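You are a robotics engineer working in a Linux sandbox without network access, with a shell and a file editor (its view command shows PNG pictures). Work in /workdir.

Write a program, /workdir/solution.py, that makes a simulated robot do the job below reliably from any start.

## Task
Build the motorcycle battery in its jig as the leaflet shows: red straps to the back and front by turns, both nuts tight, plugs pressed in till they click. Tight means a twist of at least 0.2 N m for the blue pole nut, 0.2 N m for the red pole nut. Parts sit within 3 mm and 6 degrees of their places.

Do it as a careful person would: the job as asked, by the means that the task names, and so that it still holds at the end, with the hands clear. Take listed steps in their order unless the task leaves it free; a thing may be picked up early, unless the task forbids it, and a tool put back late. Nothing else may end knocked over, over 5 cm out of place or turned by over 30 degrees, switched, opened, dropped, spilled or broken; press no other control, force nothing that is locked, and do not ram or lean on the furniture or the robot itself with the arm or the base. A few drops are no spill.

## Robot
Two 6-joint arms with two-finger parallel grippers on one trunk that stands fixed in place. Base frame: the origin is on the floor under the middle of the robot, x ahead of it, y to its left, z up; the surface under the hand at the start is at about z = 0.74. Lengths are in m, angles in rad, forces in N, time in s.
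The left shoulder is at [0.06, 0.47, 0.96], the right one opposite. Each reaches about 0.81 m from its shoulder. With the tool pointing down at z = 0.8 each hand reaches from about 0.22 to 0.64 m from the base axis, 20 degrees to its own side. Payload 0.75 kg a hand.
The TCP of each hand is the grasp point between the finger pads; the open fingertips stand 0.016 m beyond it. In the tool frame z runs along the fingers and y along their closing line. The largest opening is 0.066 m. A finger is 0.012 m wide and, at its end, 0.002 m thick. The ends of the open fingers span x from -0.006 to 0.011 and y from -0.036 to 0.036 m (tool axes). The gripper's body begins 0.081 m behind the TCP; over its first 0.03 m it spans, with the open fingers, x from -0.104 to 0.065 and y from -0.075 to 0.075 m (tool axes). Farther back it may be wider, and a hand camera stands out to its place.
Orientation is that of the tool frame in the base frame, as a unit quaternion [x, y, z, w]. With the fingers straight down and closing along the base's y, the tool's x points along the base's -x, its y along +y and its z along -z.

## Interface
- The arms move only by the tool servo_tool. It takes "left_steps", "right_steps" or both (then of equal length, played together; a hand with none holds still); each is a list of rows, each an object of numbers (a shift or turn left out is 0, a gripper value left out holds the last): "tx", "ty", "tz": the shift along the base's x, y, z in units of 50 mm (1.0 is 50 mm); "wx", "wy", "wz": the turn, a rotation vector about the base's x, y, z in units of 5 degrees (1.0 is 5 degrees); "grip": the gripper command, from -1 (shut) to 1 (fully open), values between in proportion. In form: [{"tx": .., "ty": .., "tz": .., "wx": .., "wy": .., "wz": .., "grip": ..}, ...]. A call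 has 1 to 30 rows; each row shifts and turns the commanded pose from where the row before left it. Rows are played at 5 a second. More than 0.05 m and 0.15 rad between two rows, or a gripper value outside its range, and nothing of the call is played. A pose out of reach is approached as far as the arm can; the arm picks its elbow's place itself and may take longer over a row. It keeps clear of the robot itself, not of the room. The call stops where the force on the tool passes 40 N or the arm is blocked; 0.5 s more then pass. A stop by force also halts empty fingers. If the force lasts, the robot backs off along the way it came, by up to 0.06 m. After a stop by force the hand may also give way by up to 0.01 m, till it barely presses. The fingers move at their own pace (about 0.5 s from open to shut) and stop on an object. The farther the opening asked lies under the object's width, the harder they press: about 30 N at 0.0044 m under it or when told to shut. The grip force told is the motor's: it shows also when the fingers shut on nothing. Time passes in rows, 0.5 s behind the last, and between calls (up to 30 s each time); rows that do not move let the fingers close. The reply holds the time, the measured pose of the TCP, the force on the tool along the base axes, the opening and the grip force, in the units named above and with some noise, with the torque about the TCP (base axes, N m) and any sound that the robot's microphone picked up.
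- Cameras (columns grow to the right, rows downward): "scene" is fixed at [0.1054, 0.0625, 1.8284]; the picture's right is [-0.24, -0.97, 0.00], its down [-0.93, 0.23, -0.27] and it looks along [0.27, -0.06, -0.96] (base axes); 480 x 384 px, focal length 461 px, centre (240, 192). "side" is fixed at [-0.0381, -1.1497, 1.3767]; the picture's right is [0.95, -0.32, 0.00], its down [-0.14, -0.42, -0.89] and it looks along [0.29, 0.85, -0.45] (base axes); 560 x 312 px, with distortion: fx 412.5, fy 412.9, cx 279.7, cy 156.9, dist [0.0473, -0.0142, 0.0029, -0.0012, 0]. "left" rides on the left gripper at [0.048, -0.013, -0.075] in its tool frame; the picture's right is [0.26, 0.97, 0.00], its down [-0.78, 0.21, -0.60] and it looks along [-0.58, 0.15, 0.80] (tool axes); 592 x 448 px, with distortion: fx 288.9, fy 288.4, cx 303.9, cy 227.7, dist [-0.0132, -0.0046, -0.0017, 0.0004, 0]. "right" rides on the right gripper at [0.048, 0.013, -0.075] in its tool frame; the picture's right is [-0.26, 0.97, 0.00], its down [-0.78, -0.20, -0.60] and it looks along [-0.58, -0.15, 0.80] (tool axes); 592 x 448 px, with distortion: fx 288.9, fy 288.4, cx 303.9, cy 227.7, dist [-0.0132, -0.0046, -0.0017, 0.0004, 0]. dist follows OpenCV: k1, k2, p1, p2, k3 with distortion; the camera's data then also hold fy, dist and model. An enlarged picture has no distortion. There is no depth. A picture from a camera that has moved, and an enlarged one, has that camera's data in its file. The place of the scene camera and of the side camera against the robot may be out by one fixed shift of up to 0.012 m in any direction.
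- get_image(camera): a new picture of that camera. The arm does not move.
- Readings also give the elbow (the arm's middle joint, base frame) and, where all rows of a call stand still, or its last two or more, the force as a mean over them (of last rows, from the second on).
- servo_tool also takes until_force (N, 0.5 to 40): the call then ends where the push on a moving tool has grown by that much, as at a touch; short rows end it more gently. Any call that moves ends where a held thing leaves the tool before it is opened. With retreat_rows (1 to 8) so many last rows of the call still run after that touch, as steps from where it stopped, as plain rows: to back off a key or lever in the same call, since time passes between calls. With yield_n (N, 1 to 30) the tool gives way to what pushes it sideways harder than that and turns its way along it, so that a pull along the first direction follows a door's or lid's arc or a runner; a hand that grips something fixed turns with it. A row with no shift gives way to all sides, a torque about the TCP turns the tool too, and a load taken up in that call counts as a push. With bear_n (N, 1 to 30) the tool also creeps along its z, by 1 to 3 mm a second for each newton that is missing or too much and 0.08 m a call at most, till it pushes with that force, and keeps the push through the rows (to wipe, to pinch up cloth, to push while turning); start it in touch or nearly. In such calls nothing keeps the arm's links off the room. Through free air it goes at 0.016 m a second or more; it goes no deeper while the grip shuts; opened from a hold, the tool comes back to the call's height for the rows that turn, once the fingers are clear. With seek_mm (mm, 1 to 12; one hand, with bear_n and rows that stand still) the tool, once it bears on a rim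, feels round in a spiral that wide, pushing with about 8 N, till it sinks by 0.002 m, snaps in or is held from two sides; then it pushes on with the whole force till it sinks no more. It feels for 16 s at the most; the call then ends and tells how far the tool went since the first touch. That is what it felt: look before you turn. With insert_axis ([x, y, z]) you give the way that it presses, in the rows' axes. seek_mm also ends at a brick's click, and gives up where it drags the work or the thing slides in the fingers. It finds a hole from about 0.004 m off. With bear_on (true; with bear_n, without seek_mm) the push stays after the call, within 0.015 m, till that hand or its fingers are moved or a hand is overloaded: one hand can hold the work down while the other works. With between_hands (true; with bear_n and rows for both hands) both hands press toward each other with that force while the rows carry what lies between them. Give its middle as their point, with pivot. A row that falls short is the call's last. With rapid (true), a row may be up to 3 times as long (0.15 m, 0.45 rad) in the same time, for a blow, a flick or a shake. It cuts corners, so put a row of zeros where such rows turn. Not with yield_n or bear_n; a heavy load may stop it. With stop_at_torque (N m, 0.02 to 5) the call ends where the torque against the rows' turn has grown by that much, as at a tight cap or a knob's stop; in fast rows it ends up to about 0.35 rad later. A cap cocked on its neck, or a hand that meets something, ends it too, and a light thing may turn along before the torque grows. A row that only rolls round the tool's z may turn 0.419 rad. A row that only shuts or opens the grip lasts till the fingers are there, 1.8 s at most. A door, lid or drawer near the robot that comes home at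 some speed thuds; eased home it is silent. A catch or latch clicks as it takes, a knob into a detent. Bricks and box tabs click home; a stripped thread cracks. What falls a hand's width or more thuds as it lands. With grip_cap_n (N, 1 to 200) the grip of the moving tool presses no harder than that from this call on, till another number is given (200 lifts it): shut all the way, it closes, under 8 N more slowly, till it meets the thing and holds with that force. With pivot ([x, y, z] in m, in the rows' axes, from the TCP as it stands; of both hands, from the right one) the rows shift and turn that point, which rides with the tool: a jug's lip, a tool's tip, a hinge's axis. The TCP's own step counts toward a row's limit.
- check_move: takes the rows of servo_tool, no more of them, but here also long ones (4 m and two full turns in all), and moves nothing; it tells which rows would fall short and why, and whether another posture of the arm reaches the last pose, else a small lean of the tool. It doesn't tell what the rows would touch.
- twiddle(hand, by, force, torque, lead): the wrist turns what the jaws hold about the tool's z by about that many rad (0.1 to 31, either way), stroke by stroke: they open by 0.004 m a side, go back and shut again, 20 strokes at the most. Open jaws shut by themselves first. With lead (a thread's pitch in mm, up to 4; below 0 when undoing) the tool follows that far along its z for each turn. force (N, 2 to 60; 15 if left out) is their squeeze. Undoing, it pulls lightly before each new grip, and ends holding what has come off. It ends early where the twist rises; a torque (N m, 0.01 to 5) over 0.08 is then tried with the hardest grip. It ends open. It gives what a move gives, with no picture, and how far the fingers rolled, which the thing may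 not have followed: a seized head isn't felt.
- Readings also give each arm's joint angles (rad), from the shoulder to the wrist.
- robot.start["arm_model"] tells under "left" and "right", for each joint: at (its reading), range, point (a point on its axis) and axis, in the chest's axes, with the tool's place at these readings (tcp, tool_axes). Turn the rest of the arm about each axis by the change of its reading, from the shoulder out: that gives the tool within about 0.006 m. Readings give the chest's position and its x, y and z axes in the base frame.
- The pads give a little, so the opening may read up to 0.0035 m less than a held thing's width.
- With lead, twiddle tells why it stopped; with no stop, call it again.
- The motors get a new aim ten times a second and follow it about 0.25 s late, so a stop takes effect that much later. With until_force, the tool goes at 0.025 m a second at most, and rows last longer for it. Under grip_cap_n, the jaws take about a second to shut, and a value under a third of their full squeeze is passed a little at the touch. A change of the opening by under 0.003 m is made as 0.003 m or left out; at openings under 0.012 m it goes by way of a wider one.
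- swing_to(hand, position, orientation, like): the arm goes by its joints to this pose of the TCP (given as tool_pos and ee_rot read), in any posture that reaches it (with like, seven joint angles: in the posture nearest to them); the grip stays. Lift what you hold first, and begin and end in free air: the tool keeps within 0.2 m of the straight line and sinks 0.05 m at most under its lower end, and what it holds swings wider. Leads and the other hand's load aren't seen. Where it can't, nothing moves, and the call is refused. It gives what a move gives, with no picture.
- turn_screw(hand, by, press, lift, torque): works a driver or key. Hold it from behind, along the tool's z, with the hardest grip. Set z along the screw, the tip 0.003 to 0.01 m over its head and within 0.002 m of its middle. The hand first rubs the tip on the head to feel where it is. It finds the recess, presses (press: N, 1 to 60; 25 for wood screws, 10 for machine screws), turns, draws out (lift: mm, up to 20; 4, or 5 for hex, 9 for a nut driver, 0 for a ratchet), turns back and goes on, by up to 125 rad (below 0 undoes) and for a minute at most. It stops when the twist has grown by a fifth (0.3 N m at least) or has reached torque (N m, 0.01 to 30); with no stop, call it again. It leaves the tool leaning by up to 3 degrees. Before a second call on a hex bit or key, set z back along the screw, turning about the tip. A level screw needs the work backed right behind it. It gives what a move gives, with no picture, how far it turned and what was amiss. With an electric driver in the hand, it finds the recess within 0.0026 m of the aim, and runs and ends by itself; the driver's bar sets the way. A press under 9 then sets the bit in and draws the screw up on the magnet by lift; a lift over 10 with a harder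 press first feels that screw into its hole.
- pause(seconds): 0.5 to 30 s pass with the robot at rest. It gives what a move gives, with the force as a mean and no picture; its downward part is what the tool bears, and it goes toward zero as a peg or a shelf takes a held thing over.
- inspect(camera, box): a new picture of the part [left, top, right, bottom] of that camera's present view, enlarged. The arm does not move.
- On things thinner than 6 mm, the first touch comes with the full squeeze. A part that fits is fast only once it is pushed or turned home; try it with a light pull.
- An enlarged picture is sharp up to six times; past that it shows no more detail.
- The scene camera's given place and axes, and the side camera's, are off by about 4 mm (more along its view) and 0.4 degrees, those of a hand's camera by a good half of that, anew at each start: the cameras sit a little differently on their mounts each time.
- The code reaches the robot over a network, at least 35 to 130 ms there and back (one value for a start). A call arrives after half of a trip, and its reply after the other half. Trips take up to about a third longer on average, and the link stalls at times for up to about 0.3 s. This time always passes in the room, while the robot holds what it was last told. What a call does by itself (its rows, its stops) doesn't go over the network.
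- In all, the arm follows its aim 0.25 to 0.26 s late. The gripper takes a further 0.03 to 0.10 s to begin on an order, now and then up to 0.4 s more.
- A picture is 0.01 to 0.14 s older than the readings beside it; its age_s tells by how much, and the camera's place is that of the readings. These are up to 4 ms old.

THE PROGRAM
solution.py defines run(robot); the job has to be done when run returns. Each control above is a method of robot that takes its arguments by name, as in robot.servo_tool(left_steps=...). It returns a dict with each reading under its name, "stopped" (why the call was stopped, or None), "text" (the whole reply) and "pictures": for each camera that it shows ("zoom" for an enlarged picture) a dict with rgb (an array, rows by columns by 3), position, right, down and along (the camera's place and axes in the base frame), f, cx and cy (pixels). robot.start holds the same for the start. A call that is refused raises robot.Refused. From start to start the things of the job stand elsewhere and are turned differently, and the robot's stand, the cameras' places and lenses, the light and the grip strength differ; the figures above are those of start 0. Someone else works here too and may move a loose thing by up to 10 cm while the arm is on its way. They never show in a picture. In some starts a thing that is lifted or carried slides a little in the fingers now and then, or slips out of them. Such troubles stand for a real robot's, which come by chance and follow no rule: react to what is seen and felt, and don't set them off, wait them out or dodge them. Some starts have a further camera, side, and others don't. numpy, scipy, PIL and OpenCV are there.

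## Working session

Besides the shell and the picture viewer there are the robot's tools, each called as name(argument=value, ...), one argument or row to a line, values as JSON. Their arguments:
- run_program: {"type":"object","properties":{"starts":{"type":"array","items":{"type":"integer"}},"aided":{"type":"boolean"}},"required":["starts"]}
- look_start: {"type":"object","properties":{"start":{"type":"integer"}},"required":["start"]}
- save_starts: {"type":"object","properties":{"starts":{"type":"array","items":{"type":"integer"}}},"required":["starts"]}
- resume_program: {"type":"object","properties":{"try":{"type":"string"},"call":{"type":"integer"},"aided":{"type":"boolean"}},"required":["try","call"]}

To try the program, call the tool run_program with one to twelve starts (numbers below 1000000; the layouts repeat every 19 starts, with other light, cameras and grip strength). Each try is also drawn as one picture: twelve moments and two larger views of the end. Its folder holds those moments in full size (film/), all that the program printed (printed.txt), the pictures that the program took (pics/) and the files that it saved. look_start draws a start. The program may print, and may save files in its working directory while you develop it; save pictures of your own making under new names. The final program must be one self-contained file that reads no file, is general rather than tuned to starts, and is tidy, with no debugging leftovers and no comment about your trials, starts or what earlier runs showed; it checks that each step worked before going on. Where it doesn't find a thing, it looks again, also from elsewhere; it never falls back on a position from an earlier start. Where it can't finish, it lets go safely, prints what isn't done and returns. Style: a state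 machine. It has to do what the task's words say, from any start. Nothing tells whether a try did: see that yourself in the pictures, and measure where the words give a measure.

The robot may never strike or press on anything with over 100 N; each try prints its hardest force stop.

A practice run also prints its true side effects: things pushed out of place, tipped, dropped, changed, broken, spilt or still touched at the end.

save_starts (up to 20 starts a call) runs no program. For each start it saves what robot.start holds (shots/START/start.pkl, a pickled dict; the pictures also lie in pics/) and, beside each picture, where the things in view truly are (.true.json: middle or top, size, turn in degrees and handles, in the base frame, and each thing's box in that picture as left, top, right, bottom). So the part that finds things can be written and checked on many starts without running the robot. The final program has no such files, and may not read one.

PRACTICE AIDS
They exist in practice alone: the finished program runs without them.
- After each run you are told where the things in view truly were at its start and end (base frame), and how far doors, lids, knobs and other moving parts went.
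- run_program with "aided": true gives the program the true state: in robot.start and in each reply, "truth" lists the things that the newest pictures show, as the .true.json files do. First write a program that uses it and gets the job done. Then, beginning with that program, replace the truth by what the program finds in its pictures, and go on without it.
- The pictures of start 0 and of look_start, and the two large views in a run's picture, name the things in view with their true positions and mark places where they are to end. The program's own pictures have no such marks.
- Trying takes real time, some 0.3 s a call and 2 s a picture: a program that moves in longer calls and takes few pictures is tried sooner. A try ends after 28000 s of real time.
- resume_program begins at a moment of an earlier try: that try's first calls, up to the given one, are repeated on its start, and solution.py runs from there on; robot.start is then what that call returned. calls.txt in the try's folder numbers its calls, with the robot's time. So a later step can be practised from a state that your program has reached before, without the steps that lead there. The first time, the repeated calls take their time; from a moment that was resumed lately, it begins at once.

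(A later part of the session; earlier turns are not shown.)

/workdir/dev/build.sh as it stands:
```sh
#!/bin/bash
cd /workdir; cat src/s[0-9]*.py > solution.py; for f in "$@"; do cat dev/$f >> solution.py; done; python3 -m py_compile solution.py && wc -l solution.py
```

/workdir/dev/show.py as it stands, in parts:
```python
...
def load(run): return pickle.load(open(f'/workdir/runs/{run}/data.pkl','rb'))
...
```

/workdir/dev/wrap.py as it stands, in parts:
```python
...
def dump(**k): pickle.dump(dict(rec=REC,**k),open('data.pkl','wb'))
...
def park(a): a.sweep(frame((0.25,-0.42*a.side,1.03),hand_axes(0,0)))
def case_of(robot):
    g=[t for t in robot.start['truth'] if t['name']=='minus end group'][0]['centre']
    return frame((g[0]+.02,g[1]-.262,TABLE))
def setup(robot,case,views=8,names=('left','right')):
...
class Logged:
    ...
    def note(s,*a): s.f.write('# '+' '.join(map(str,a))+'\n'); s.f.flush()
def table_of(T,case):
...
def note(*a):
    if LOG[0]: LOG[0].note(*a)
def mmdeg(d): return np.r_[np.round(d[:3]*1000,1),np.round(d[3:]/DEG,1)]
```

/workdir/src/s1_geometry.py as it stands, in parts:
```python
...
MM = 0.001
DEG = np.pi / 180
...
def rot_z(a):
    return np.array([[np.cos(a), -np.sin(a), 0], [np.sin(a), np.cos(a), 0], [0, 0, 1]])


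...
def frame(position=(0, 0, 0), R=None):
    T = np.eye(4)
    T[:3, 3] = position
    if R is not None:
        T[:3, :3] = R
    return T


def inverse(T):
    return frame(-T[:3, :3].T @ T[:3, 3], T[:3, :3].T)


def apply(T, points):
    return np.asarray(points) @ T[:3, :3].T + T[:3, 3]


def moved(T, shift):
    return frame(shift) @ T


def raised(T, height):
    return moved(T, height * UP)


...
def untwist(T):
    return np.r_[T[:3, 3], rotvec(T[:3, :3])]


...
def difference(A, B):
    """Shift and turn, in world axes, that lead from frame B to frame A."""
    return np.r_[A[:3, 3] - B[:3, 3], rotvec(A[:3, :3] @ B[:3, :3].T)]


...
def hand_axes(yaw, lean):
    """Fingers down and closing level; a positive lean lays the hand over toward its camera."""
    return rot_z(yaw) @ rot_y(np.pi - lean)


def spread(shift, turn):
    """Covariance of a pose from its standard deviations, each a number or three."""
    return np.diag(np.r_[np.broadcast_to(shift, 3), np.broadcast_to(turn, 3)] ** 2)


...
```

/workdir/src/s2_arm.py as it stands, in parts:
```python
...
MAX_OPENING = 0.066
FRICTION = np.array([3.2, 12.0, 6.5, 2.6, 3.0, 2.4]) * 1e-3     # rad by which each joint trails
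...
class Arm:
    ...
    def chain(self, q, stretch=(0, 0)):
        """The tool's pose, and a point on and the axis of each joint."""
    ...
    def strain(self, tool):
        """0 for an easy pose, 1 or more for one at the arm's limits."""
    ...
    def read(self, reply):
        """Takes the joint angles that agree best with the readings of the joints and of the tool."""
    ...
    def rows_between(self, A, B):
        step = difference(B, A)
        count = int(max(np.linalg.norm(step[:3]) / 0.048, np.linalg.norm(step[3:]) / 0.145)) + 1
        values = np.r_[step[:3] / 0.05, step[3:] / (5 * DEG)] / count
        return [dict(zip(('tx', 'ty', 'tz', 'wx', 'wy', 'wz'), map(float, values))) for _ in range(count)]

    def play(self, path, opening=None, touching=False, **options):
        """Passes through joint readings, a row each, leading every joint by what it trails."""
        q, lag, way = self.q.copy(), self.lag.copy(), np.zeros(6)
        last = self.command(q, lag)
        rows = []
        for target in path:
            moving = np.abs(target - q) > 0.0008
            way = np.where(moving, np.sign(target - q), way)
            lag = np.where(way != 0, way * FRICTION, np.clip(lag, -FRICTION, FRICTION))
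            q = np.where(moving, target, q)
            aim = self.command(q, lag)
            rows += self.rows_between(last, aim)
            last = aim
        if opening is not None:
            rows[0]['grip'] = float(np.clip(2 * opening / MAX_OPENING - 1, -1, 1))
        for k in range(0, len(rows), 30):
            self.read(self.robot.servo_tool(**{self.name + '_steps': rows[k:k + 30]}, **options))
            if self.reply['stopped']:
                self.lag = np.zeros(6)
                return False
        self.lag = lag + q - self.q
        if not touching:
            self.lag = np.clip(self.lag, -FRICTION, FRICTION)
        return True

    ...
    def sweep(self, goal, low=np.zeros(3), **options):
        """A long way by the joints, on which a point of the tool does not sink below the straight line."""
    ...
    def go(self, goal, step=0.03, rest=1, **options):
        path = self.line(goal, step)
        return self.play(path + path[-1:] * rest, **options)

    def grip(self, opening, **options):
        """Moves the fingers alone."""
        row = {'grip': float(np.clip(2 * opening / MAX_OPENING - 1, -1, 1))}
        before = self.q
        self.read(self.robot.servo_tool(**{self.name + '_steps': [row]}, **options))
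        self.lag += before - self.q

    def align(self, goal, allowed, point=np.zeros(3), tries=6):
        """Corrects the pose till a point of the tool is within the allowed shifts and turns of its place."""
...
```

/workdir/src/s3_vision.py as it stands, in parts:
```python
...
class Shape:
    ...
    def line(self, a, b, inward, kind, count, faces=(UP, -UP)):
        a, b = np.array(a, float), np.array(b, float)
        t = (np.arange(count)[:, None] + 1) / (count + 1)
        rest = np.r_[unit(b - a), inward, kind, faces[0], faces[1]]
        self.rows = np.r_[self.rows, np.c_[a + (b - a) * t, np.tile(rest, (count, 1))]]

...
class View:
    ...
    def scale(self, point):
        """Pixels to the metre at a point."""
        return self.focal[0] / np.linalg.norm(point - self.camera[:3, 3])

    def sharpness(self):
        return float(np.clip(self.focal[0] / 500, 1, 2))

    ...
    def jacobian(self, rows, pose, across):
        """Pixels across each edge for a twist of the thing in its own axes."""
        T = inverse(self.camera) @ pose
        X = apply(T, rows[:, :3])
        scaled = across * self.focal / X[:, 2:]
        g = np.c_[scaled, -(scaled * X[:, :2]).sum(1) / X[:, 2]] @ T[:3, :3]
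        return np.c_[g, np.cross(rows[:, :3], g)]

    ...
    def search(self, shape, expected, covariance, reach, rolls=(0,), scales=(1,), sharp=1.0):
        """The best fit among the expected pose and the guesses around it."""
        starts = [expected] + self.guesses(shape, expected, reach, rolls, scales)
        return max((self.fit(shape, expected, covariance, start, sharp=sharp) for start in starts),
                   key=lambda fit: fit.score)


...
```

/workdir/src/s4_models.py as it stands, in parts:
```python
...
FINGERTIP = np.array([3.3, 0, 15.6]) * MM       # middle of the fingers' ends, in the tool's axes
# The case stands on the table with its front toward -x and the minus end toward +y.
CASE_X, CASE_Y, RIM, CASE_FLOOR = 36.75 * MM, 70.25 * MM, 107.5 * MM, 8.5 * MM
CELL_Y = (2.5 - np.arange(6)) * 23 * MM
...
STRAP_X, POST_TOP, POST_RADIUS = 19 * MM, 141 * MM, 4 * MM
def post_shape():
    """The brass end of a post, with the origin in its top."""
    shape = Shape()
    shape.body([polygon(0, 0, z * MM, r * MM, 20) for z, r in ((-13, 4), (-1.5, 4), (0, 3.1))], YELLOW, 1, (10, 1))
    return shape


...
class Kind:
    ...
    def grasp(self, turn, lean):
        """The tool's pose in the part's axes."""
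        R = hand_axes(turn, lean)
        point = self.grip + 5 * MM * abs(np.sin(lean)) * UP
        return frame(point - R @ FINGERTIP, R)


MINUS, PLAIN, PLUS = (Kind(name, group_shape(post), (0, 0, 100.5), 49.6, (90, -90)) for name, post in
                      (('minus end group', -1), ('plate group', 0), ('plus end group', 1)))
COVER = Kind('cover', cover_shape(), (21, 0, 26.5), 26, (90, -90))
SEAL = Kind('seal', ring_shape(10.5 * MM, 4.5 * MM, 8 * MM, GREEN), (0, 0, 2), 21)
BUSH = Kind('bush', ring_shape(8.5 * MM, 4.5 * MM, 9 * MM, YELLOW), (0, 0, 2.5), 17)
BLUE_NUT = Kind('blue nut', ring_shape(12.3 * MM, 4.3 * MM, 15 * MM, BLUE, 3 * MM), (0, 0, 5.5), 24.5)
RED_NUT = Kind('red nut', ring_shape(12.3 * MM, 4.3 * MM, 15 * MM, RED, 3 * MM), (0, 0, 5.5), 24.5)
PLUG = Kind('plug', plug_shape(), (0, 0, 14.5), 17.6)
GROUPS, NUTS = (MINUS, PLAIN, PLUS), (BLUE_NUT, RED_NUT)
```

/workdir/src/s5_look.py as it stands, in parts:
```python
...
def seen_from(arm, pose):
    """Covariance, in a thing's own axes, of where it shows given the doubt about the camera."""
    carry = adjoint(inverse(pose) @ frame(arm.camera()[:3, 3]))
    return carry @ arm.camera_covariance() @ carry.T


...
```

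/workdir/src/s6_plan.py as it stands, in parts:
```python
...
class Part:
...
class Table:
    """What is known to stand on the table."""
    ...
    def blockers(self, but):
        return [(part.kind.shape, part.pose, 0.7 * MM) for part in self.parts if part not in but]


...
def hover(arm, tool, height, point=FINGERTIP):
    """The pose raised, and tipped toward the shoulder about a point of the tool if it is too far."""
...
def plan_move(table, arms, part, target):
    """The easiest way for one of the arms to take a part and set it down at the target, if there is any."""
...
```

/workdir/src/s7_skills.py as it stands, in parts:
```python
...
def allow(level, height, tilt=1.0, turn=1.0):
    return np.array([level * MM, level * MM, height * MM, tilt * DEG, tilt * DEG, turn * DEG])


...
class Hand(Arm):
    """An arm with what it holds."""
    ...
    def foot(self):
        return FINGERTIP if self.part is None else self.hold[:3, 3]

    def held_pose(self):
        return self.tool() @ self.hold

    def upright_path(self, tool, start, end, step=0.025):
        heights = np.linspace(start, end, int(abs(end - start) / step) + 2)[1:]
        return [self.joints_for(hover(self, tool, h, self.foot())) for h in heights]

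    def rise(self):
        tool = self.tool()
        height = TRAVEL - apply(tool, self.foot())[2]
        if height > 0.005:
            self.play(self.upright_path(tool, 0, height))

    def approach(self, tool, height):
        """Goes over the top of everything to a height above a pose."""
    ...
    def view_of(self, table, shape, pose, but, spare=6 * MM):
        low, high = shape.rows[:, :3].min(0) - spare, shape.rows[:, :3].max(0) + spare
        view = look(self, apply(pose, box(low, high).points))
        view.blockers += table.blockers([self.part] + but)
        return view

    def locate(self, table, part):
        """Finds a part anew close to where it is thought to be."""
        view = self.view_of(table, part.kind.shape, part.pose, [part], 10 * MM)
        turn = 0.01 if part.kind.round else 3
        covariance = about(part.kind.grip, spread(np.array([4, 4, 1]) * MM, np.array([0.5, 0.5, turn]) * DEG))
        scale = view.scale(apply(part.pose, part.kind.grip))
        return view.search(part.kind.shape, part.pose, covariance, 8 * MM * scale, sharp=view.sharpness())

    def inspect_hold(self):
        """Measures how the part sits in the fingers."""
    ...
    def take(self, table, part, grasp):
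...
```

```bash
cd /workdir; cat > dev/x5.py <<'EOF'
def run(robot):
    rng=np.random.default_rng(int(robot.start['left_joint angles'][0]*1000)); A={h:Hand(robot,h) for h in('left','right')}
    for a in A.values(): park(a)
    out=[]
    for h,a in A.items():
      n=0
      while n<5:
        tool=frame((rng.uniform(.35,.52),-a.side*rng.uniform(0,.2),0.95),hand_axes(rng.uniform(-3.1,3.1),rng.choice([0,15,30,40])*DEG))
        if not 0.05<a.strain(raised(tool,.03))<0.95 or a.strain(tool)>.95: continue
        n+=1; a.sweep(hover(a,tool,0.06))
        for var in range(5):
            a.go(hover(a,tool,0.05)); off=np.r_[rng.normal(0,.001,2),0]
            path=a.line(moved(tool,off+(0,0,.024)),0.01); a.play(path+path[-1:]*2)
            cmd=a.q+a.lag; way=np.sign(a.lag); E=[]; raw=[]
            for k in range(7):
                goal=raised(tool,0.021-0.003*k); now=a.tool()@frame(FINGERTIP); miss=difference(goal@frame(FINGERTIP),now)
                miss[2]=-0.003
                W=allow(.3,1,.7,1); J=a.jacobian(a.q,now[:3,3])/W[:,None]
                dq=np.linalg.lstsq(np.r_[J,np.diag([60,30,30,30,30,30])],np.r_[miss/W,np.zeros(6)],rcond=None)[0]
                q0=a.q.copy()
                if var==0: a.play([a.q+dq]*2); cmd2=cmd
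                else:
                    nw=np.where(abs(dq)>.0008,np.sign(dq),way); lag=cmd-a.q
                    kick={1:0,2:1.0,3:0.7,4:1.0}[var]
                    step=dq+np.where(nw!=way,np.clip(nw*FRICTION*kick-lag,-2*FRICTION,2*FRICTION) if kick else 0,0); way=nw
                    seq=[cmd+step]*2 if var!=4 else [cmd+step-dq*2/3,cmd+step-dq/3,cmd+step]
                    rows=[]; last=a.chain(cmd)[0]
                    for c in seq: nx=a.chain(c)[0]; rows+=a.rows_between(last,nx); last=nx
                    a.read(robot.servo_tool(**{h+'_steps':rows})); cmd=cmd+step
                    a.lag=np.clip(cmd-a.q,-FRICTION,FRICTION)
                    raw.append((dq,step,a.q-q0,a.jacobian(a.q,a.chain(a.q)[0][:3,3]).T@np.r_[a.force,a.torque]))
                E.append(difference(a.tool()@frame(FINGERTIP),goal@frame(FINGERTIP)))
            out.append((h,var,np.array(E),raw))
      park(a)
    pickle.dump(out,open('servo.pkl','wb'))
    for var in range(5):
        E=np.array([o[2] for o in out if o[1]==var]); print(var,'lateral rms',np.round(np.sqrt((E[...,:2]**2).sum(-1).mean(0))*1000,2),'z',np.round(E[:,-1,2].std()*1000,1),'tilt',np.round(E[:,-1,3:].std(0)/DEG,2))
EOF
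dev/build.sh wrap.py x5.py
```

```text
1153 solution.py
```

run_program(
  starts=[2,16],
)

```text
start 2: the program ran to its end; ended at 581 s after 466 calls; force stops 0; side effects: none; picture: runs/016_start2/film.png
truly, at the start (base frame, m): minus end group middle [0.39, 0.352, 0.816], turned -90.0 degrees; small plate group middle [0.39, 0.46, 0.8], turned -90.0 degrees; small plate group middle [0.39, 0.28, 0.8], turned -90.0 degrees; small plate group middle [0.39, 0.388, 0.8], turned -90.0 degrees; small plate group middle [0.39, 0.316, 0.8], turned -90.0 degrees; plus end group middle [0.39, 0.424, 0.816], turned 90.0 degrees; small battery cover middle [0.497, -0.121, 0.758], turned 79.0 degrees; post seal middle [0.261, 0.068, 0.744], turned -98.0 degrees; terminal bush middle [0.281, 0.151, 0.744], turned 107.0 degrees; post seal middle [0.546, 0.062, 0.744], turned 155.0 degrees; terminal bush middle [0.282, -0.011, 0.744], turned 77.0 degrees; blue pole nut middle [0.372, -0.127, 0.747], turned -94.0 degrees; red pole nut middle [0.255, -0.061, 0.747], turned -69.0 degrees; filler plug middle [0.294, -0.263, 0.759], turned -90.0 degrees; filler plug middle [0.33, -0.263, 0.759], turned -90.0 degrees; filler plug middle [0.366, -0.263, 0.759], turned -90.0 degrees
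truly, at the end (base frame, m): minus end group middle [0.39, 0.352, 0.816], turned -90.0 degrees; small plate group middle [0.39, 0.46, 0.8], turned -90.0 degrees; small plate group middle [0.39, 0.28, 0.8], turned -90.0 degrees; small plate group middle [0.39, 0.388, 0.8], turned -90.0 degrees; small plate group middle [0.39, 0.316, 0.8], turned -90.0 degrees; plus end group middle [0.39, 0.424, 0.816], turned 90.0 degrees; small battery cover middle [0.497, -0.121, 0.758], turned 79.0 degrees; post seal middle [0.261, 0.068, 0.744], turned -98.0 degrees; terminal bush middle [0.281, 0.151, 0.744], turned 107.0 degrees; post seal middle [0.546, 0.062, 0.744], turned 155.0 degrees; terminal bush middle [0.282, -0.011, 0.744], turned 77.0 degrees; blue pole nut middle [0.372, -0.127, 0.747], turned -94.0 degrees; red pole nut middle [0.255, -0.061, 0.747], turned -69.0 degrees; filler plug middle [0.294, -0.263, 0.759], turned -90.0 degrees; filler plug middle [0.33, -0.263, 0.759], turned -90.0 degrees; filler plug middle [0.366, -0.263, 0.759], turned -90.0 degrees
0 lateral rms [1.37 1.34 1.22 1.09 1.17 1.28 1.66] z 8.8 tilt [0.45 0.22 0.23]
1 lateral rms [1.79 0.89 0.81 1.06 1.2  0.77 0.69] z 6.8 tilt [0.18 0.21 0.15]
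2 lateral rms [1.52 0.88 0.96 1.17 0.9  1.25 1.04] z 5.8 tilt [0.36 0.27 0.2 ]
3 lateral rms [1.36 0.96 1.01 0.86 1.06 0.83 1.02] z 3.3 tilt [0.24 0.21 0.18]
4 lateral rms [1.12 1.28 1.38 0.99 1.18 1.06 1.04] z 4.8 tilt [0.25 0.19 0.13]

start 16: the program ran to its end; ended at 554 s after 467 calls; force stops 0; side effects: none; picture: runs/016_start16/film.png
truly, at the start (base frame, m): minus end group middle [0.49, 0.302, 0.816], turned -90.0 degrees; small plate group middle [0.49, 0.41, 0.8], turned -90.0 degrees; small plate group middle [0.49, 0.23, 0.8], turned -90.0 degrees; small plate group middle [0.49, 0.338, 0.8], turned -90.0 degrees; small plate group middle [0.49, 0.266, 0.8], turned -90.0 degrees; plus end group middle [0.49, 0.374, 0.816], turned 90.0 degrees; small battery cover middle [0.621, -0.268, 0.758], turned -39.0 degrees; post seal middle [0.329, -0.329, 0.744], turned 55.0 degrees; terminal bush middle [0.316, -0.223, 0.744], turned 68.0 degrees; post seal middle [0.626, -0.423, 0.744], turned 2.0 degrees; terminal bush middle [0.627, -0.054, 0.744], turned -59.0 degrees; blue pole nut middle [0.463, -0.185, 0.747], turned -40.0 degrees; red pole nut middle [0.536, -0.143, 0.747], turned -82.0 degrees; filler plug middle [0.394, -0.313, 0.759], turned -90.0 degrees; filler plug middle [0.43, -0.313, 0.759], turned -90.0 degrees; filler plug middle [0.358, -0.224, 0.749], turned 12.0 degrees
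truly, at the end (base frame, m): minus end group middle [0.49, 0.302, 0.816], turned -90.0 degrees; small plate group middle [0.49, 0.41, 0.8], turned -90.0 degrees; small plate group middle [0.49, 0.23, 0.8], turned -90.0 degrees; small plate group middle [0.49, 0.338, 0.8], turned -90.0 degrees; small plate group middle [0.49, 0.266, 0.8], turned -90.0 degrees; plus end group middle [0.49, 0.374, 0.816], turned 90.0 degrees; small battery cover middle [0.621, -0.268, 0.758], turned -39.0 degrees; post seal middle [0.329, -0.329, 0.744], turned 55.0 degrees; terminal bush middle [0.316, -0.223, 0.744], turned 68.0 degrees; post seal middle [0.626, -0.423, 0.744], turned 2.0 degrees; terminal bush middle [0.627, -0.054, 0.744], turned -59.0 degrees; blue pole nut middle [0.463, -0.185, 0.747], turned -40.0 degrees; red pole nut middle [0.536, -0.143, 0.747], turned -82.0 degrees; filler plug middle [0.394, -0.313, 0.759], turned -90.0 degrees; filler plug middle [0.43, -0.313, 0.759], turned -90.0 degrees; filler plug middle [0.358, -0.224, 0.749], turned 12.0 degrees
0 lateral rms [0.94 1.04 0.95 0.81 1.27 0.96 1.13] z 4.2 tilt [0.45 0.19 0.19]
1 lateral rms [0.86 0.79 0.75 0.92 0.98 0.88 0.94] z 7.6 tilt [0.23 0.26 0.11]
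2 lateral rms [1.19 1.29 1.13 1.18 0.75 0.64 0.77] z 2.4 tilt [0.25 0.11 0.11]
3 lateral rms [1.1  0.89 0.88 0.74 0.96 0.63 0.82] z 4.0 tilt [0.3  0.28 0.2 ]
4 lateral rms [1.24 0.91 0.96 0.95 1.03 0.91 0.97] z 4.4 tilt [0.3  0.19 0.17]
```

```bash
cd /workdir; python3 - <<'EOF'
import pickle,numpy as np
np.set_printoptions(precision=1,suppress=True,linewidth=220)
O=pickle.load(open('runs/016_start2/servo.pkl','rb'))
for o in [O[i] for i in(1,2,6,8,31,32)]:
    print(o[0],o[1])
    for (dq,st,mv,tau),e in zip(o[3],o[2]): print('  want',dq*1e3,'cmd',st*1e3,'got',mv*1e3,'tau',np.round(tau,2)*10,'e',e[:3]*1e3)
EOF
```

```text
left 1
  want [ 5.1  1.   8.   1.4 -5.1  6. ] cmd [ 5.1  1.   8.   1.4 -5.1  6. ] got [ 0.1 -1.6  5.1 -0.1 -5.9  1.5] tau [-3.4 -3.2 -9.1 -1.7 -6.9 -0.2] e [2.5 1.8 1.8]
  want [ 5.   1.7  6.9  1.5 -3.   4.9] cmd [ 5.   1.7  6.9  1.5 -3.   4.9] got [ 7.4 -0.   8.7  0.6 -5.2  8.5] tau [ 3.8 -2.1 -6.   1.1 -4.8 -0.1] e [-0.6 -0.8  2.2]
  want [-1.7  2.1  6.1 -0.6 -5.8 -1.2] cmd [-1.7  2.1  6.1 -0.6 -5.8 -1.2] got [-0.3 -0.2  0.  -0.1  0.1 -0.1] tau [-1.6  1.8  2.6 -0.7  1.1 -0. ] e [-0.5 -0.7  5.3]
  want [-1.4  2.2  5.9 -0.4 -5.8 -1.2] cmd [-1.4  2.2  5.9 -0.4 -5.8 -1.2] got [ 0.6 -0.4  5.3 -0.4 -6.9  0.2] tau [ -1.1  -7.6 -11.   -0.1  -6.2   0.2] e [-0.4 -1.1  6.9]
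  want [-1.9  2.3  5.9 -0.2 -4.2 -1.3] cmd [-1.9  2.3  5.9 -0.2 -4.2 -1.3] got [-0.5  0.3  2.6  0.3 -2.2 -1.5] tau [-0.2  3.  -1.7 -0.3 -3.5 -0.1] e [-0.3 -0.9  9. ]
  want [-1.5  2.2  6.  -0.3 -4.7 -0.1] cmd [-1.5  2.2  6.  -0.3 -4.7 -0.1] got [-2.5 -0.8  4.7 -0.2 -5.1 -0.2] tau [ 3.1 -6.9 -7.6  0.8 -3.4 -0.3] e [ 0.6  0.1 11. ]
  want [ 0.8  2.6  5.3  0.3 -3.6 -0.1] cmd [ 0.8  2.6  5.3  0.3 -3.6 -0.1] got [  0.4  -0.7  20.4   0.2 -14.4   2.1] tau [-3.8  2.9  1.3 -1.1 -0.8 -0.3] e [-0.6  0.8  8.3]
left 2
  want [-5.1  7.8 -3.6 -1.5 -5.9 -6.6] cmd [-10.   31.8 -16.6  -1.5  -5.9  -6.6] got [-1.9  5.1 -9.2 -2.  -5.  -3.3] tau [-2.3  4.8 12.1 -0.5  9.   0. ] e [-0.2 -1.8  3.1]
  want [-3.2  3.5  3.7  0.8  0.8 -4.1] cmd [-3.2  3.5 11.1  4.1  6.8 -4.1] got [-6.9 -0.1  7.3  5.2  0.1 -7. ] tau [-0.8 -6.8 -6.8 -0.9 -2.6 -0.3] e [0.2 1.1 3.9]
  want [ 2.8  4.5  2.1 -2.4 -5.   0.7] cmd [  8.7   4.5   2.1  -3.2 -10.8   0.7] got [ 6.9  7.5  0.2 -2.   0.2  0.2] tau [ 3.5 -3.   3.5  1.6  5.3 -0.2] e [-2.  -1.2  2.9]
  want [ -3.4   0.8   8.4  -1.8 -11.8   1. ] cmd [ -5.8   0.8   8.4  -1.8 -11.8   5.8] got [ -0.2  -0.4  20.1  -1.4 -27.9   3.2] tau [ 1.  -5.1 -8.1  0.4 -4.6 -0.1] e [-0.5 -2.   0.1]
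  want [-3.2  0.4  9.1 -0.6 -5.3 -1.4] cmd [-3.2  0.4  9.1 -0.6 -5.3 -4. ] got [-3.3  0.4  2.8 -1.5  4.4 -3.1] tau [3.5 3.4 9.6 2.  6.9 0.1] e [-0.4  0.6  2. ]
  want [ -0.1   1.2   7.8   1.4 -11.4   0.9] cmd [ -0.1   1.2   7.8   6.5 -11.4   3.9] got [-0.7 -0.2  2.1 -0.2 -8.6  3.2] tau [-2.2 -2.8 -2.1 -1.1 -0.3 -0.6] e [1.  0.1 4.5]
  want [ 0.7  0.5  8.9  1.5 -6.1 -1.6] cmd [ 0.7  0.5  8.9  1.5 -6.1 -4.1] got [ -0.1   0.1   9.7   1.9 -10.4  -0.1] tau [ 2.3 -5.4 -4.7  0.2 -1.  -0.3] e [ 0.8 -0.2  4.5]
left 1
  want [ 0.3  3.   5.2  1.8 -2.1  3.7] cmd [ 0.3  3.   5.2  1.8 -2.1  3.7] got [ 2.2 -0.1  3.5 -0.2 -3.6  4. ] tau [ 1.   2.7 -4.8 -0.2 -6.5 -0.2] e [ 0.  -1.   1.6]
  want [-1.7  3.   5.2  1.9 -1.8  1.6] cmd [-1.7  3.   5.2  1.9 -1.8  1.6] got [ 0.1 -0.8  7.3  2.2 -1.3  1.2] tau [ 6.8 -0.8 -4.5  1.4 -3.8  0.3] e [-1.  -0.3  2.9]
  want [-1.9  4.1  2.9  0.4 -5.2  2.5] cmd [-1.9  4.1  2.9  0.4 -5.2  2.5] got [-0.2 -0.3  1.2  1.4 -3.8  0.4] tau [ 6.8 -4.8 -7.3  0.4 -4.  -0.4] e [-0.8 -0.8  5.4]
  want [-1.8  4.2  3.6 -0.7 -3.2  2.7] cmd [-1.8  4.2  3.6 -0.7 -3.2  2.7] got [-0.1 -0.4  5.3  0.3 -3.1  6.7] tau [-0.2 -2.7  2.4  0.1  4.2  0.2] e [-0.9 -0.4  7.1]
  want [-1.6  4.6  2.5 -0.5 -4.2 -1.3] cmd [-1.6  4.6  2.5 -0.5 -4.2 -1.3] got [ 0.3  0.5  0.1 -0.4 -0.6  5.3] tau [ 3.9  0.1 -3.7  0.7 -3.5 -0.2] e [-0.9 -0.5  9.9]
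  want [-1.9  4.3  2.9 -0.1 -4.1 -5.4] cmd [-1.9  4.3  2.9 -0.1 -4.1 -5.4] got [ -0.2  -0.3   9.1   0.1 -11.7  -5.4] tau [ 6.3 -2.9 -3.7  1.1 -1.3 -0.2] e [-0.3 -0.8 10.2]
  want [-1.6  4.5  2.9  0.7 -1.2  2.2] cmd [-1.6  4.5  2.9  0.7 -1.2  2.2] got [-1.9  3.2  7.1  0.  -2.1  2. ] tau [-5.5 -0.1  5.8 -0.6  5.3 -0.3] e [-0.1  0.7  9.8]
left 3
  want [ 0.4 -3.3 16.7  1.4 -7.1  5.1] cmd [ 0.4 -3.3 16.7  1.4 -7.1  5.1] got [  0.2  -7.4  20.8  -0.8 -10.8   5.2] tau [  1.3  -1.7 -10.8  -1.9  -9.7  -0.2] e [0.4 0.3 2.5]
  want [ 0.6  0.9  8.   2.5 -7.4  3.3] cmd [ 0.6 17.2  8.   2.5 -7.4  3.3] got [ -0.4  -0.7  17.5   0.4 -10.2   3.9] tau [ 0.5 -8.  -9.2 -2.3 -4.  -0.2] e [0.  1.7 1. ]
  want [  1.1   1.9   4.6   3.7 -10.6   5.3] cmd [  4.5   1.9   4.6   3.7 -10.6   5.3] got [ 1.6 -0.5 -0.2 -0.2 -7.2  7.4] tau [ 0.9 -2.4 -2.7 -0.6 -0.8  0.3] e [ 0.5 -0.1  4. ]
  want [-0.3  1.6  6.7  3.7 -5.1 -0.7] cmd [-0.3  1.6  6.7  3.7 -5.1 -0.7] got [ 0.9 -0.4  6.7  8.9 -4.3  4.3] tau [ 4.7 -5.2 -6.  -0.1 -2.2 -0.2] e [-1.3 -0.9  4.5]
  want [-1.5  2.7  6.6 -3.8 -7.2 -1.5] cmd [-4.2  2.7  6.6 -9.  -7.2  2.2] got [-0.9  0.5  7.5 -5.6 -9.8  0.2] tau [-2.8 -4.3 -1.4 -1.3  1.   0.2] e [ 0.3 -0.3  5.4]
  want [-0.4  2.1  6.4  2.  -4.4  0.8] cmd [-0.4  2.1  6.4  1.9 -4.4  0.8] got [ 0.  -0.4 10.6 -0.6 -6.9  2. ] tau [ 2.2 -1.8 -5.3 -0.  -4.   0.2] e [0.1 0.4 5.8]
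  want [-0.3  2.8  4.2  3.3 -5.8  2.2] cmd [-0.3  2.8  4.2  3.3 -5.8  7. ] got [-3.   0.2  3.6  1.2 -4.8  3.3] tau [-2.6 -4.5 -0.7 -2.1  2.3  0.2] e [1.2 1.2 7.4]
right 1
  want [ 3.7  8.5 -6.  -1.2 -1.5  4.5] cmd [ 3.7  8.5 -6.  -1.2 -1.5  4.5] got [-0.1  0.5  6.1  0.  -8.1  0.1] tau [ 0.1 -4.5 -2.7  0.9 -0.1 -0. ] e [ 1.1 -1.5  5.6]
  want [ 3.9  7.5 -4.4 -1.6  0.8  1.4] cmd [ 3.9  7.5 -4.4 -1.6  0.8  1.4] got [ 4.9 20.4 -7.8 -3.3  3.9  5.6] tau [-2.2 -1.7 -3.5  0.8 -3.  -0.2] e [-0.4 -0.  -0.8]
  want [ -0.2   0.5   8.5  -1.2  -7.9 -13.5] cmd [ -0.2   0.5   8.5  -1.2  -7.9 -13.5] got [ -0.1   0.1   1.5   0.1  -4.7 -11. ] tau [ 6.3  1.6  5.4  1.   5.6 -0.2] e [0.2 0.5 1.7]
  want [-0.2 -0.3 10.2 -0.9 -5.5 -5.5] cmd [-0.2 -0.3 10.2 -0.9 -5.5 -5.5] got [  0.1  -1.2  14.6  -0.3  -8.1 -11.5] tau [ 4.1 -6.4 -6.7  3.2 -4.   0.4] e [-0.4  0.1  1. ]
  want [-0.4  0.1  9.5 -0.7 -8.5 -1.6] cmd [-0.4  0.1  9.5 -0.7 -8.5 -1.6] got [ 0.3  0.7  0.9 -1.8 -2.3 -2.4] tau [ 1.9 -0.9  2.7  0.6  4.1  0.1] e [-0.   0.2  3.2]
  want [-0.7 -0.3 10.7  0.8 -7.9 -0.6] cmd [-0.7 -0.3 10.7  0.8 -7.9 -0.6] got [-0.3 -0.5  7.9 -4.4 -8.8  1.9] tau [-1.1 -4.1 -4.5  1.2 -2.8  0.1] e [ 1.  -0.1  3.7]
  want [-0.2 -0.2 11.8  4.4 -6.5 -5.5] cmd [-0.2 -0.2 11.8  4.4 -6.5 -5.5] got [ -0.   -0.5  22.4   2.2 -13.7  -8.4] tau [-2.3 -4.1 -3.4 -0.1 -1.3  0.2] e [-0.1 -0.5  0.5]
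right 2
  want [ 2.4  5.8 -1.9 -3.3 -2.9 -0.2] cmd [  2.4   5.8 -14.2  -3.3  -2.9  -0.2] got [  5.4   7.5 -12.1  -8.4  -3.2   4.1] tau [ 0.9  4.4  9.1 -1.4  8.5 -0.4] e [0.6 1.5 2.5]
  want [-2.3  2.3  6.6  2.9  2.8 -4.1] cmd [-5.6  2.3  9.4  3.   7.1 -4.1] got [-0.9  2.9  2.9  1.8  8.5 -4.8] tau [ 1.5 -7.1 -5.1  1.6 -1.4 -0. ] e [-0.9 -0.1  3.2]
  want [-1.5  2.6  5.5  1.2 -7.2 -3.1] cmd [-1.5  2.6  5.5  1.2 -7.4 -3.1] got [-0.4 -0.2  4.8 -0.  -4.9 -2.9] tau [ 4.5 -3.  -1.5  1.6  0.3 -0. ] e [-0.6 -0.1  4.9]
  want [-1.1  2.3  6.1  1.2 -6.5 -2.8] cmd [-1.1  2.3  6.1  1.2 -6.5 -2.8] got [-0.1 -0.5 10.7 -0.1 -9.  -5.1] tau [-4.8 -5.  -3.4 -0.9 -0.5 -0.1] e [-0.5  0.   4.9]
  want [-1.1  2.   6.6  1.  -6.4 -3.1] cmd [-1.1  2.   6.6  1.  -6.4 -3.1] got [ -0.6   3.2   2.1   1.9 -10.5  -0. ] tau [-3.4 -6.4 -3.9 -0.2 -0.2 -0.3] e [0.8 1.4 5.7]
  want [-0.5 -0.7 10.8 -0.9 -0.9 -6.1] cmd [-0.5 -0.7 10.8 -6.1 -0.9 -6.1] got [-2.4  0.4  6.4  0.   1.4 -5.3] tau [ 1.5 -1.3 -0.4  0.5  0.2  0.2] e [ 0.9 -0.4  6.6]
  want [ 1.7 -0.   9.7 -0.7 -6.7 -4.7] cmd [ 8.1 -0.   9.7 -0.7 -6.7 -4.7] got [ 2.3  5.8  0.2 -0.1  0.5 -1.6] tau [-2.2 -6.3 -2.5  0.4  1.4  0. ] e [-0.3  0.3  6.3]
```

```bash
cd /workdir; python3 - <<'EOF'
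s=open('src/s7_skills.py').read()
s+='''
    def lower(self, tool, end, force, step=2.5 * MM):
        """Goes down toward a height above a pose till something pushes back; gives the height reached."""
        def height():
            return apply(self.tool(), self.foot())[2] - apply(tool, self.foot())[2]
        self.play(self.upright_path(tool, height(), end, step), touching=True, until_force=force)
        return height()

    def release(self):
        self.grip(min(self.opening + 8 * MM, MAX_OPENING))
        self.part.pose = self.held_pose()
        self.part = None
        self.play(self.upright_path(self.tool(), 0, 0.04, 0.008))
'''
open('src/s7_skills.py','w').write(s)
s=open('src/s2_arm.py').read()
s=s.replace("if self.reply['stopped']:","if self.reply['stopped'] or 'out of reach' in self.reply['text']:")
open('src/s2_arm.py','w').write(s)
s=open('src/s4_models.py').read()
s=s.replace("107.5 * MM, 8.5 * MM","107.5 * MM, 10.5 * MM")
open('src/s4_models.py','w').write(s)
s=open('src/s6_plan.py').read()
s=s.replace("return [(part.kind.shape, part.pose, 0.7 * MM) for part in self.parts if part not in but]","return [(part.kind.shape, part.pose, 0.3 * MM) for part in self.parts if part not in but]")
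open('src/s6_plan.py','w').write(s)
EOF
cat >> dev/wrap.py <<'EOF'
KINDS=[MINUS,PLAIN,PLUS,COVER,SEAL,BUSH,BLUE_NUT,RED_NUT,PLUG]
def checkpoint(robot,arms,tb,**k):
    d=dict(n=robot.n,start={x:robot.start[x] for x in robot.start if x!='pictures'},pics={h:dict(p,rgb=p['rgb']*0) for h,p in robot.start['pictures'].items()},case=tb.case,parts=[(KINDS.index(p.kind),p.pose,p.fitted) for p in tb.parts],
      arms={h:{x:getattr(a,x) for x in('errors','doubt','sightings','lag','lens','q','opening')} for h,a in arms.items()},**k)
    pickle.dump(d,open('ck%04d.pkl'%robot.n,'wb')); note('checkpoint',robot.n,k.get('name',''))
def restore(robot,path):
    d=pickle.load(open(path,'rb')); robot.start=dict(d['start'],pictures=d['pics']); robot.n=d['n']
    arms={h:Hand(robot,h) for h in d['arms']}
    for h,a in arms.items(): a.__dict__.update(d['arms'][h])
    tb=Table(d['case'])
    for k,pose,f in d['parts']: tb.parts.append(Part(KINDS[k],pose)); tb.parts[-1].fitted=f
    return arms,tb,d
def tell(robot,*names):
    T=robot.get_image(camera='scene')['truth']; print('   truth',[(t['name'][-9:],t['centre'],t['foot_top_z'],t['yaw'],t['tilt']) for t in T if any(n in t['name'] for n in names)])
EOF
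cat > dev/x6.py <<'EOF'
JOBS=[(k,frame((0,CELL_Y[c],CASE_FLOOR),rot_z(np.pi*(c%2))),0.097) for k,c in((MINUS,0),(PLAIN,2),(PLAIN,4),(PLAIN,1),(PLAIN,3),(PLUS,5))]+[(COVER,frame((0,0,.1)),0.032)]
for K,z,e in(((SEAL,SEAL),.124,.0275),((BUSH,BUSH),.132,.0195)): JOBS+=[(k,frame((-STRAP_X,y,z)),e) for k,y in zip(K,CELL_Y[[0,5]])]
def do_job(robot,arms,tb,j,k,seat,entry,release=True):
    case=tb.case; target=case@seat; TAG[0]='%d %s'%(j,k.name)
    m,p=min([(plan_move(tb,list(arms.values()),p,target),p) for p in tb.parts if p.kind is k and not p.fitted],key=lambda x:x[0].cost); L=m.arm; target=m.target
    print(TAG[0],L.name,'lean',round(np.arccos(-m.grasp[2,2])/DEG),'cost',round(m.cost,1))
    for a in arms.values():
        if a is not L and abs(a.tool()[1,3]+.42*a.side)>.03: a.park()
    if not L.take(tb,p,m.grasp): print('not found'); return None
    L.play(L.upright_path(L.tool(),0,0.04,0.01)); L.rise()
    L.approach(target@inverse(L.hold),entry+(0.018 if k in GROUPS else 0.025)); L.inspect_hold(); note('hold',mmdeg(untwist(m.grasp@L.hold)))
    if k in GROUPS or k is COVER: shape,pose,cov=tb.case_shape,case,seen_from(L,case)
    elif k is PLUG: pose=[q for q in tb.parts if q.kind is COVER][0].pose; shape=COVER.shape; cov=seen_from(L,pose)+spread((.001,.001,.0005),(.003,.003,.01))
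    else: pose=case@frame((seat[0,3],seat[1,3],CASE_FLOOR+POST_TOP)); shape=post_shape(); cov=spread((.002,.002,.0007),.001)
    v=L.view_of(tb,shape,pose,[q for q in tb.parts if q.kind in GROUPS and k.round or q.kind is COVER and k is PLUG]); v.blockers.append((k.shape,L.held_pose(),0.0005))
    f=v.search(shape,pose,cov,4*MM*v.scale(pose[:3,3]),sharp=v.sharpness())
    tgt=f.pose@inverse(pose)@target if f.score>0.4 else target; tool=tgt@inverse(L.hold)
    for t in range(4):
        L.go(raised(tool,entry+.005),0.005); ok=L.align(raised(tool,entry+.005),allow(.8,3,1,.7),L.foot(),4); d0=mmdeg(difference(L.held_pose(),tgt))
        h=L.lower(tool,max(entry-0.016,-0.01),7); print('   aligned',d0,'->',mmdeg(difference(L.held_pose(),tgt)),L.reply['stopped'])
        if h<entry-0.004: break
    else: return None
    h=L.lower(tool,-0.012,8,4*MM); print('   seated',mmdeg(difference(L.held_pose(),tgt)),L.force,L.reply['stopped'])
    p.fitted=True
    if release:
        L.release(); f=L.locate(tb,p); p.pose=f.pose; print('   seen',round(f.score,2),mmdeg(difference(f.pose,target)))
    return L,p,m
def run(robot):
    robot=Logged(robot); T=robot.start['truth']; case=case_of(robot)
    arms=setup(robot,case); tb=table_of(T,case)
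    try:
      for j,job in enumerate(JOBS):
        checkpoint(robot,arms,tb,job=j)
        if not do_job(robot,arms,tb,j,*job): break
      checkpoint(robot,arms,tb,job=j+1)
    finally: dump()
EOF
dev/build.sh wrap.py x6.py
```

```text
1179 solution.py
```

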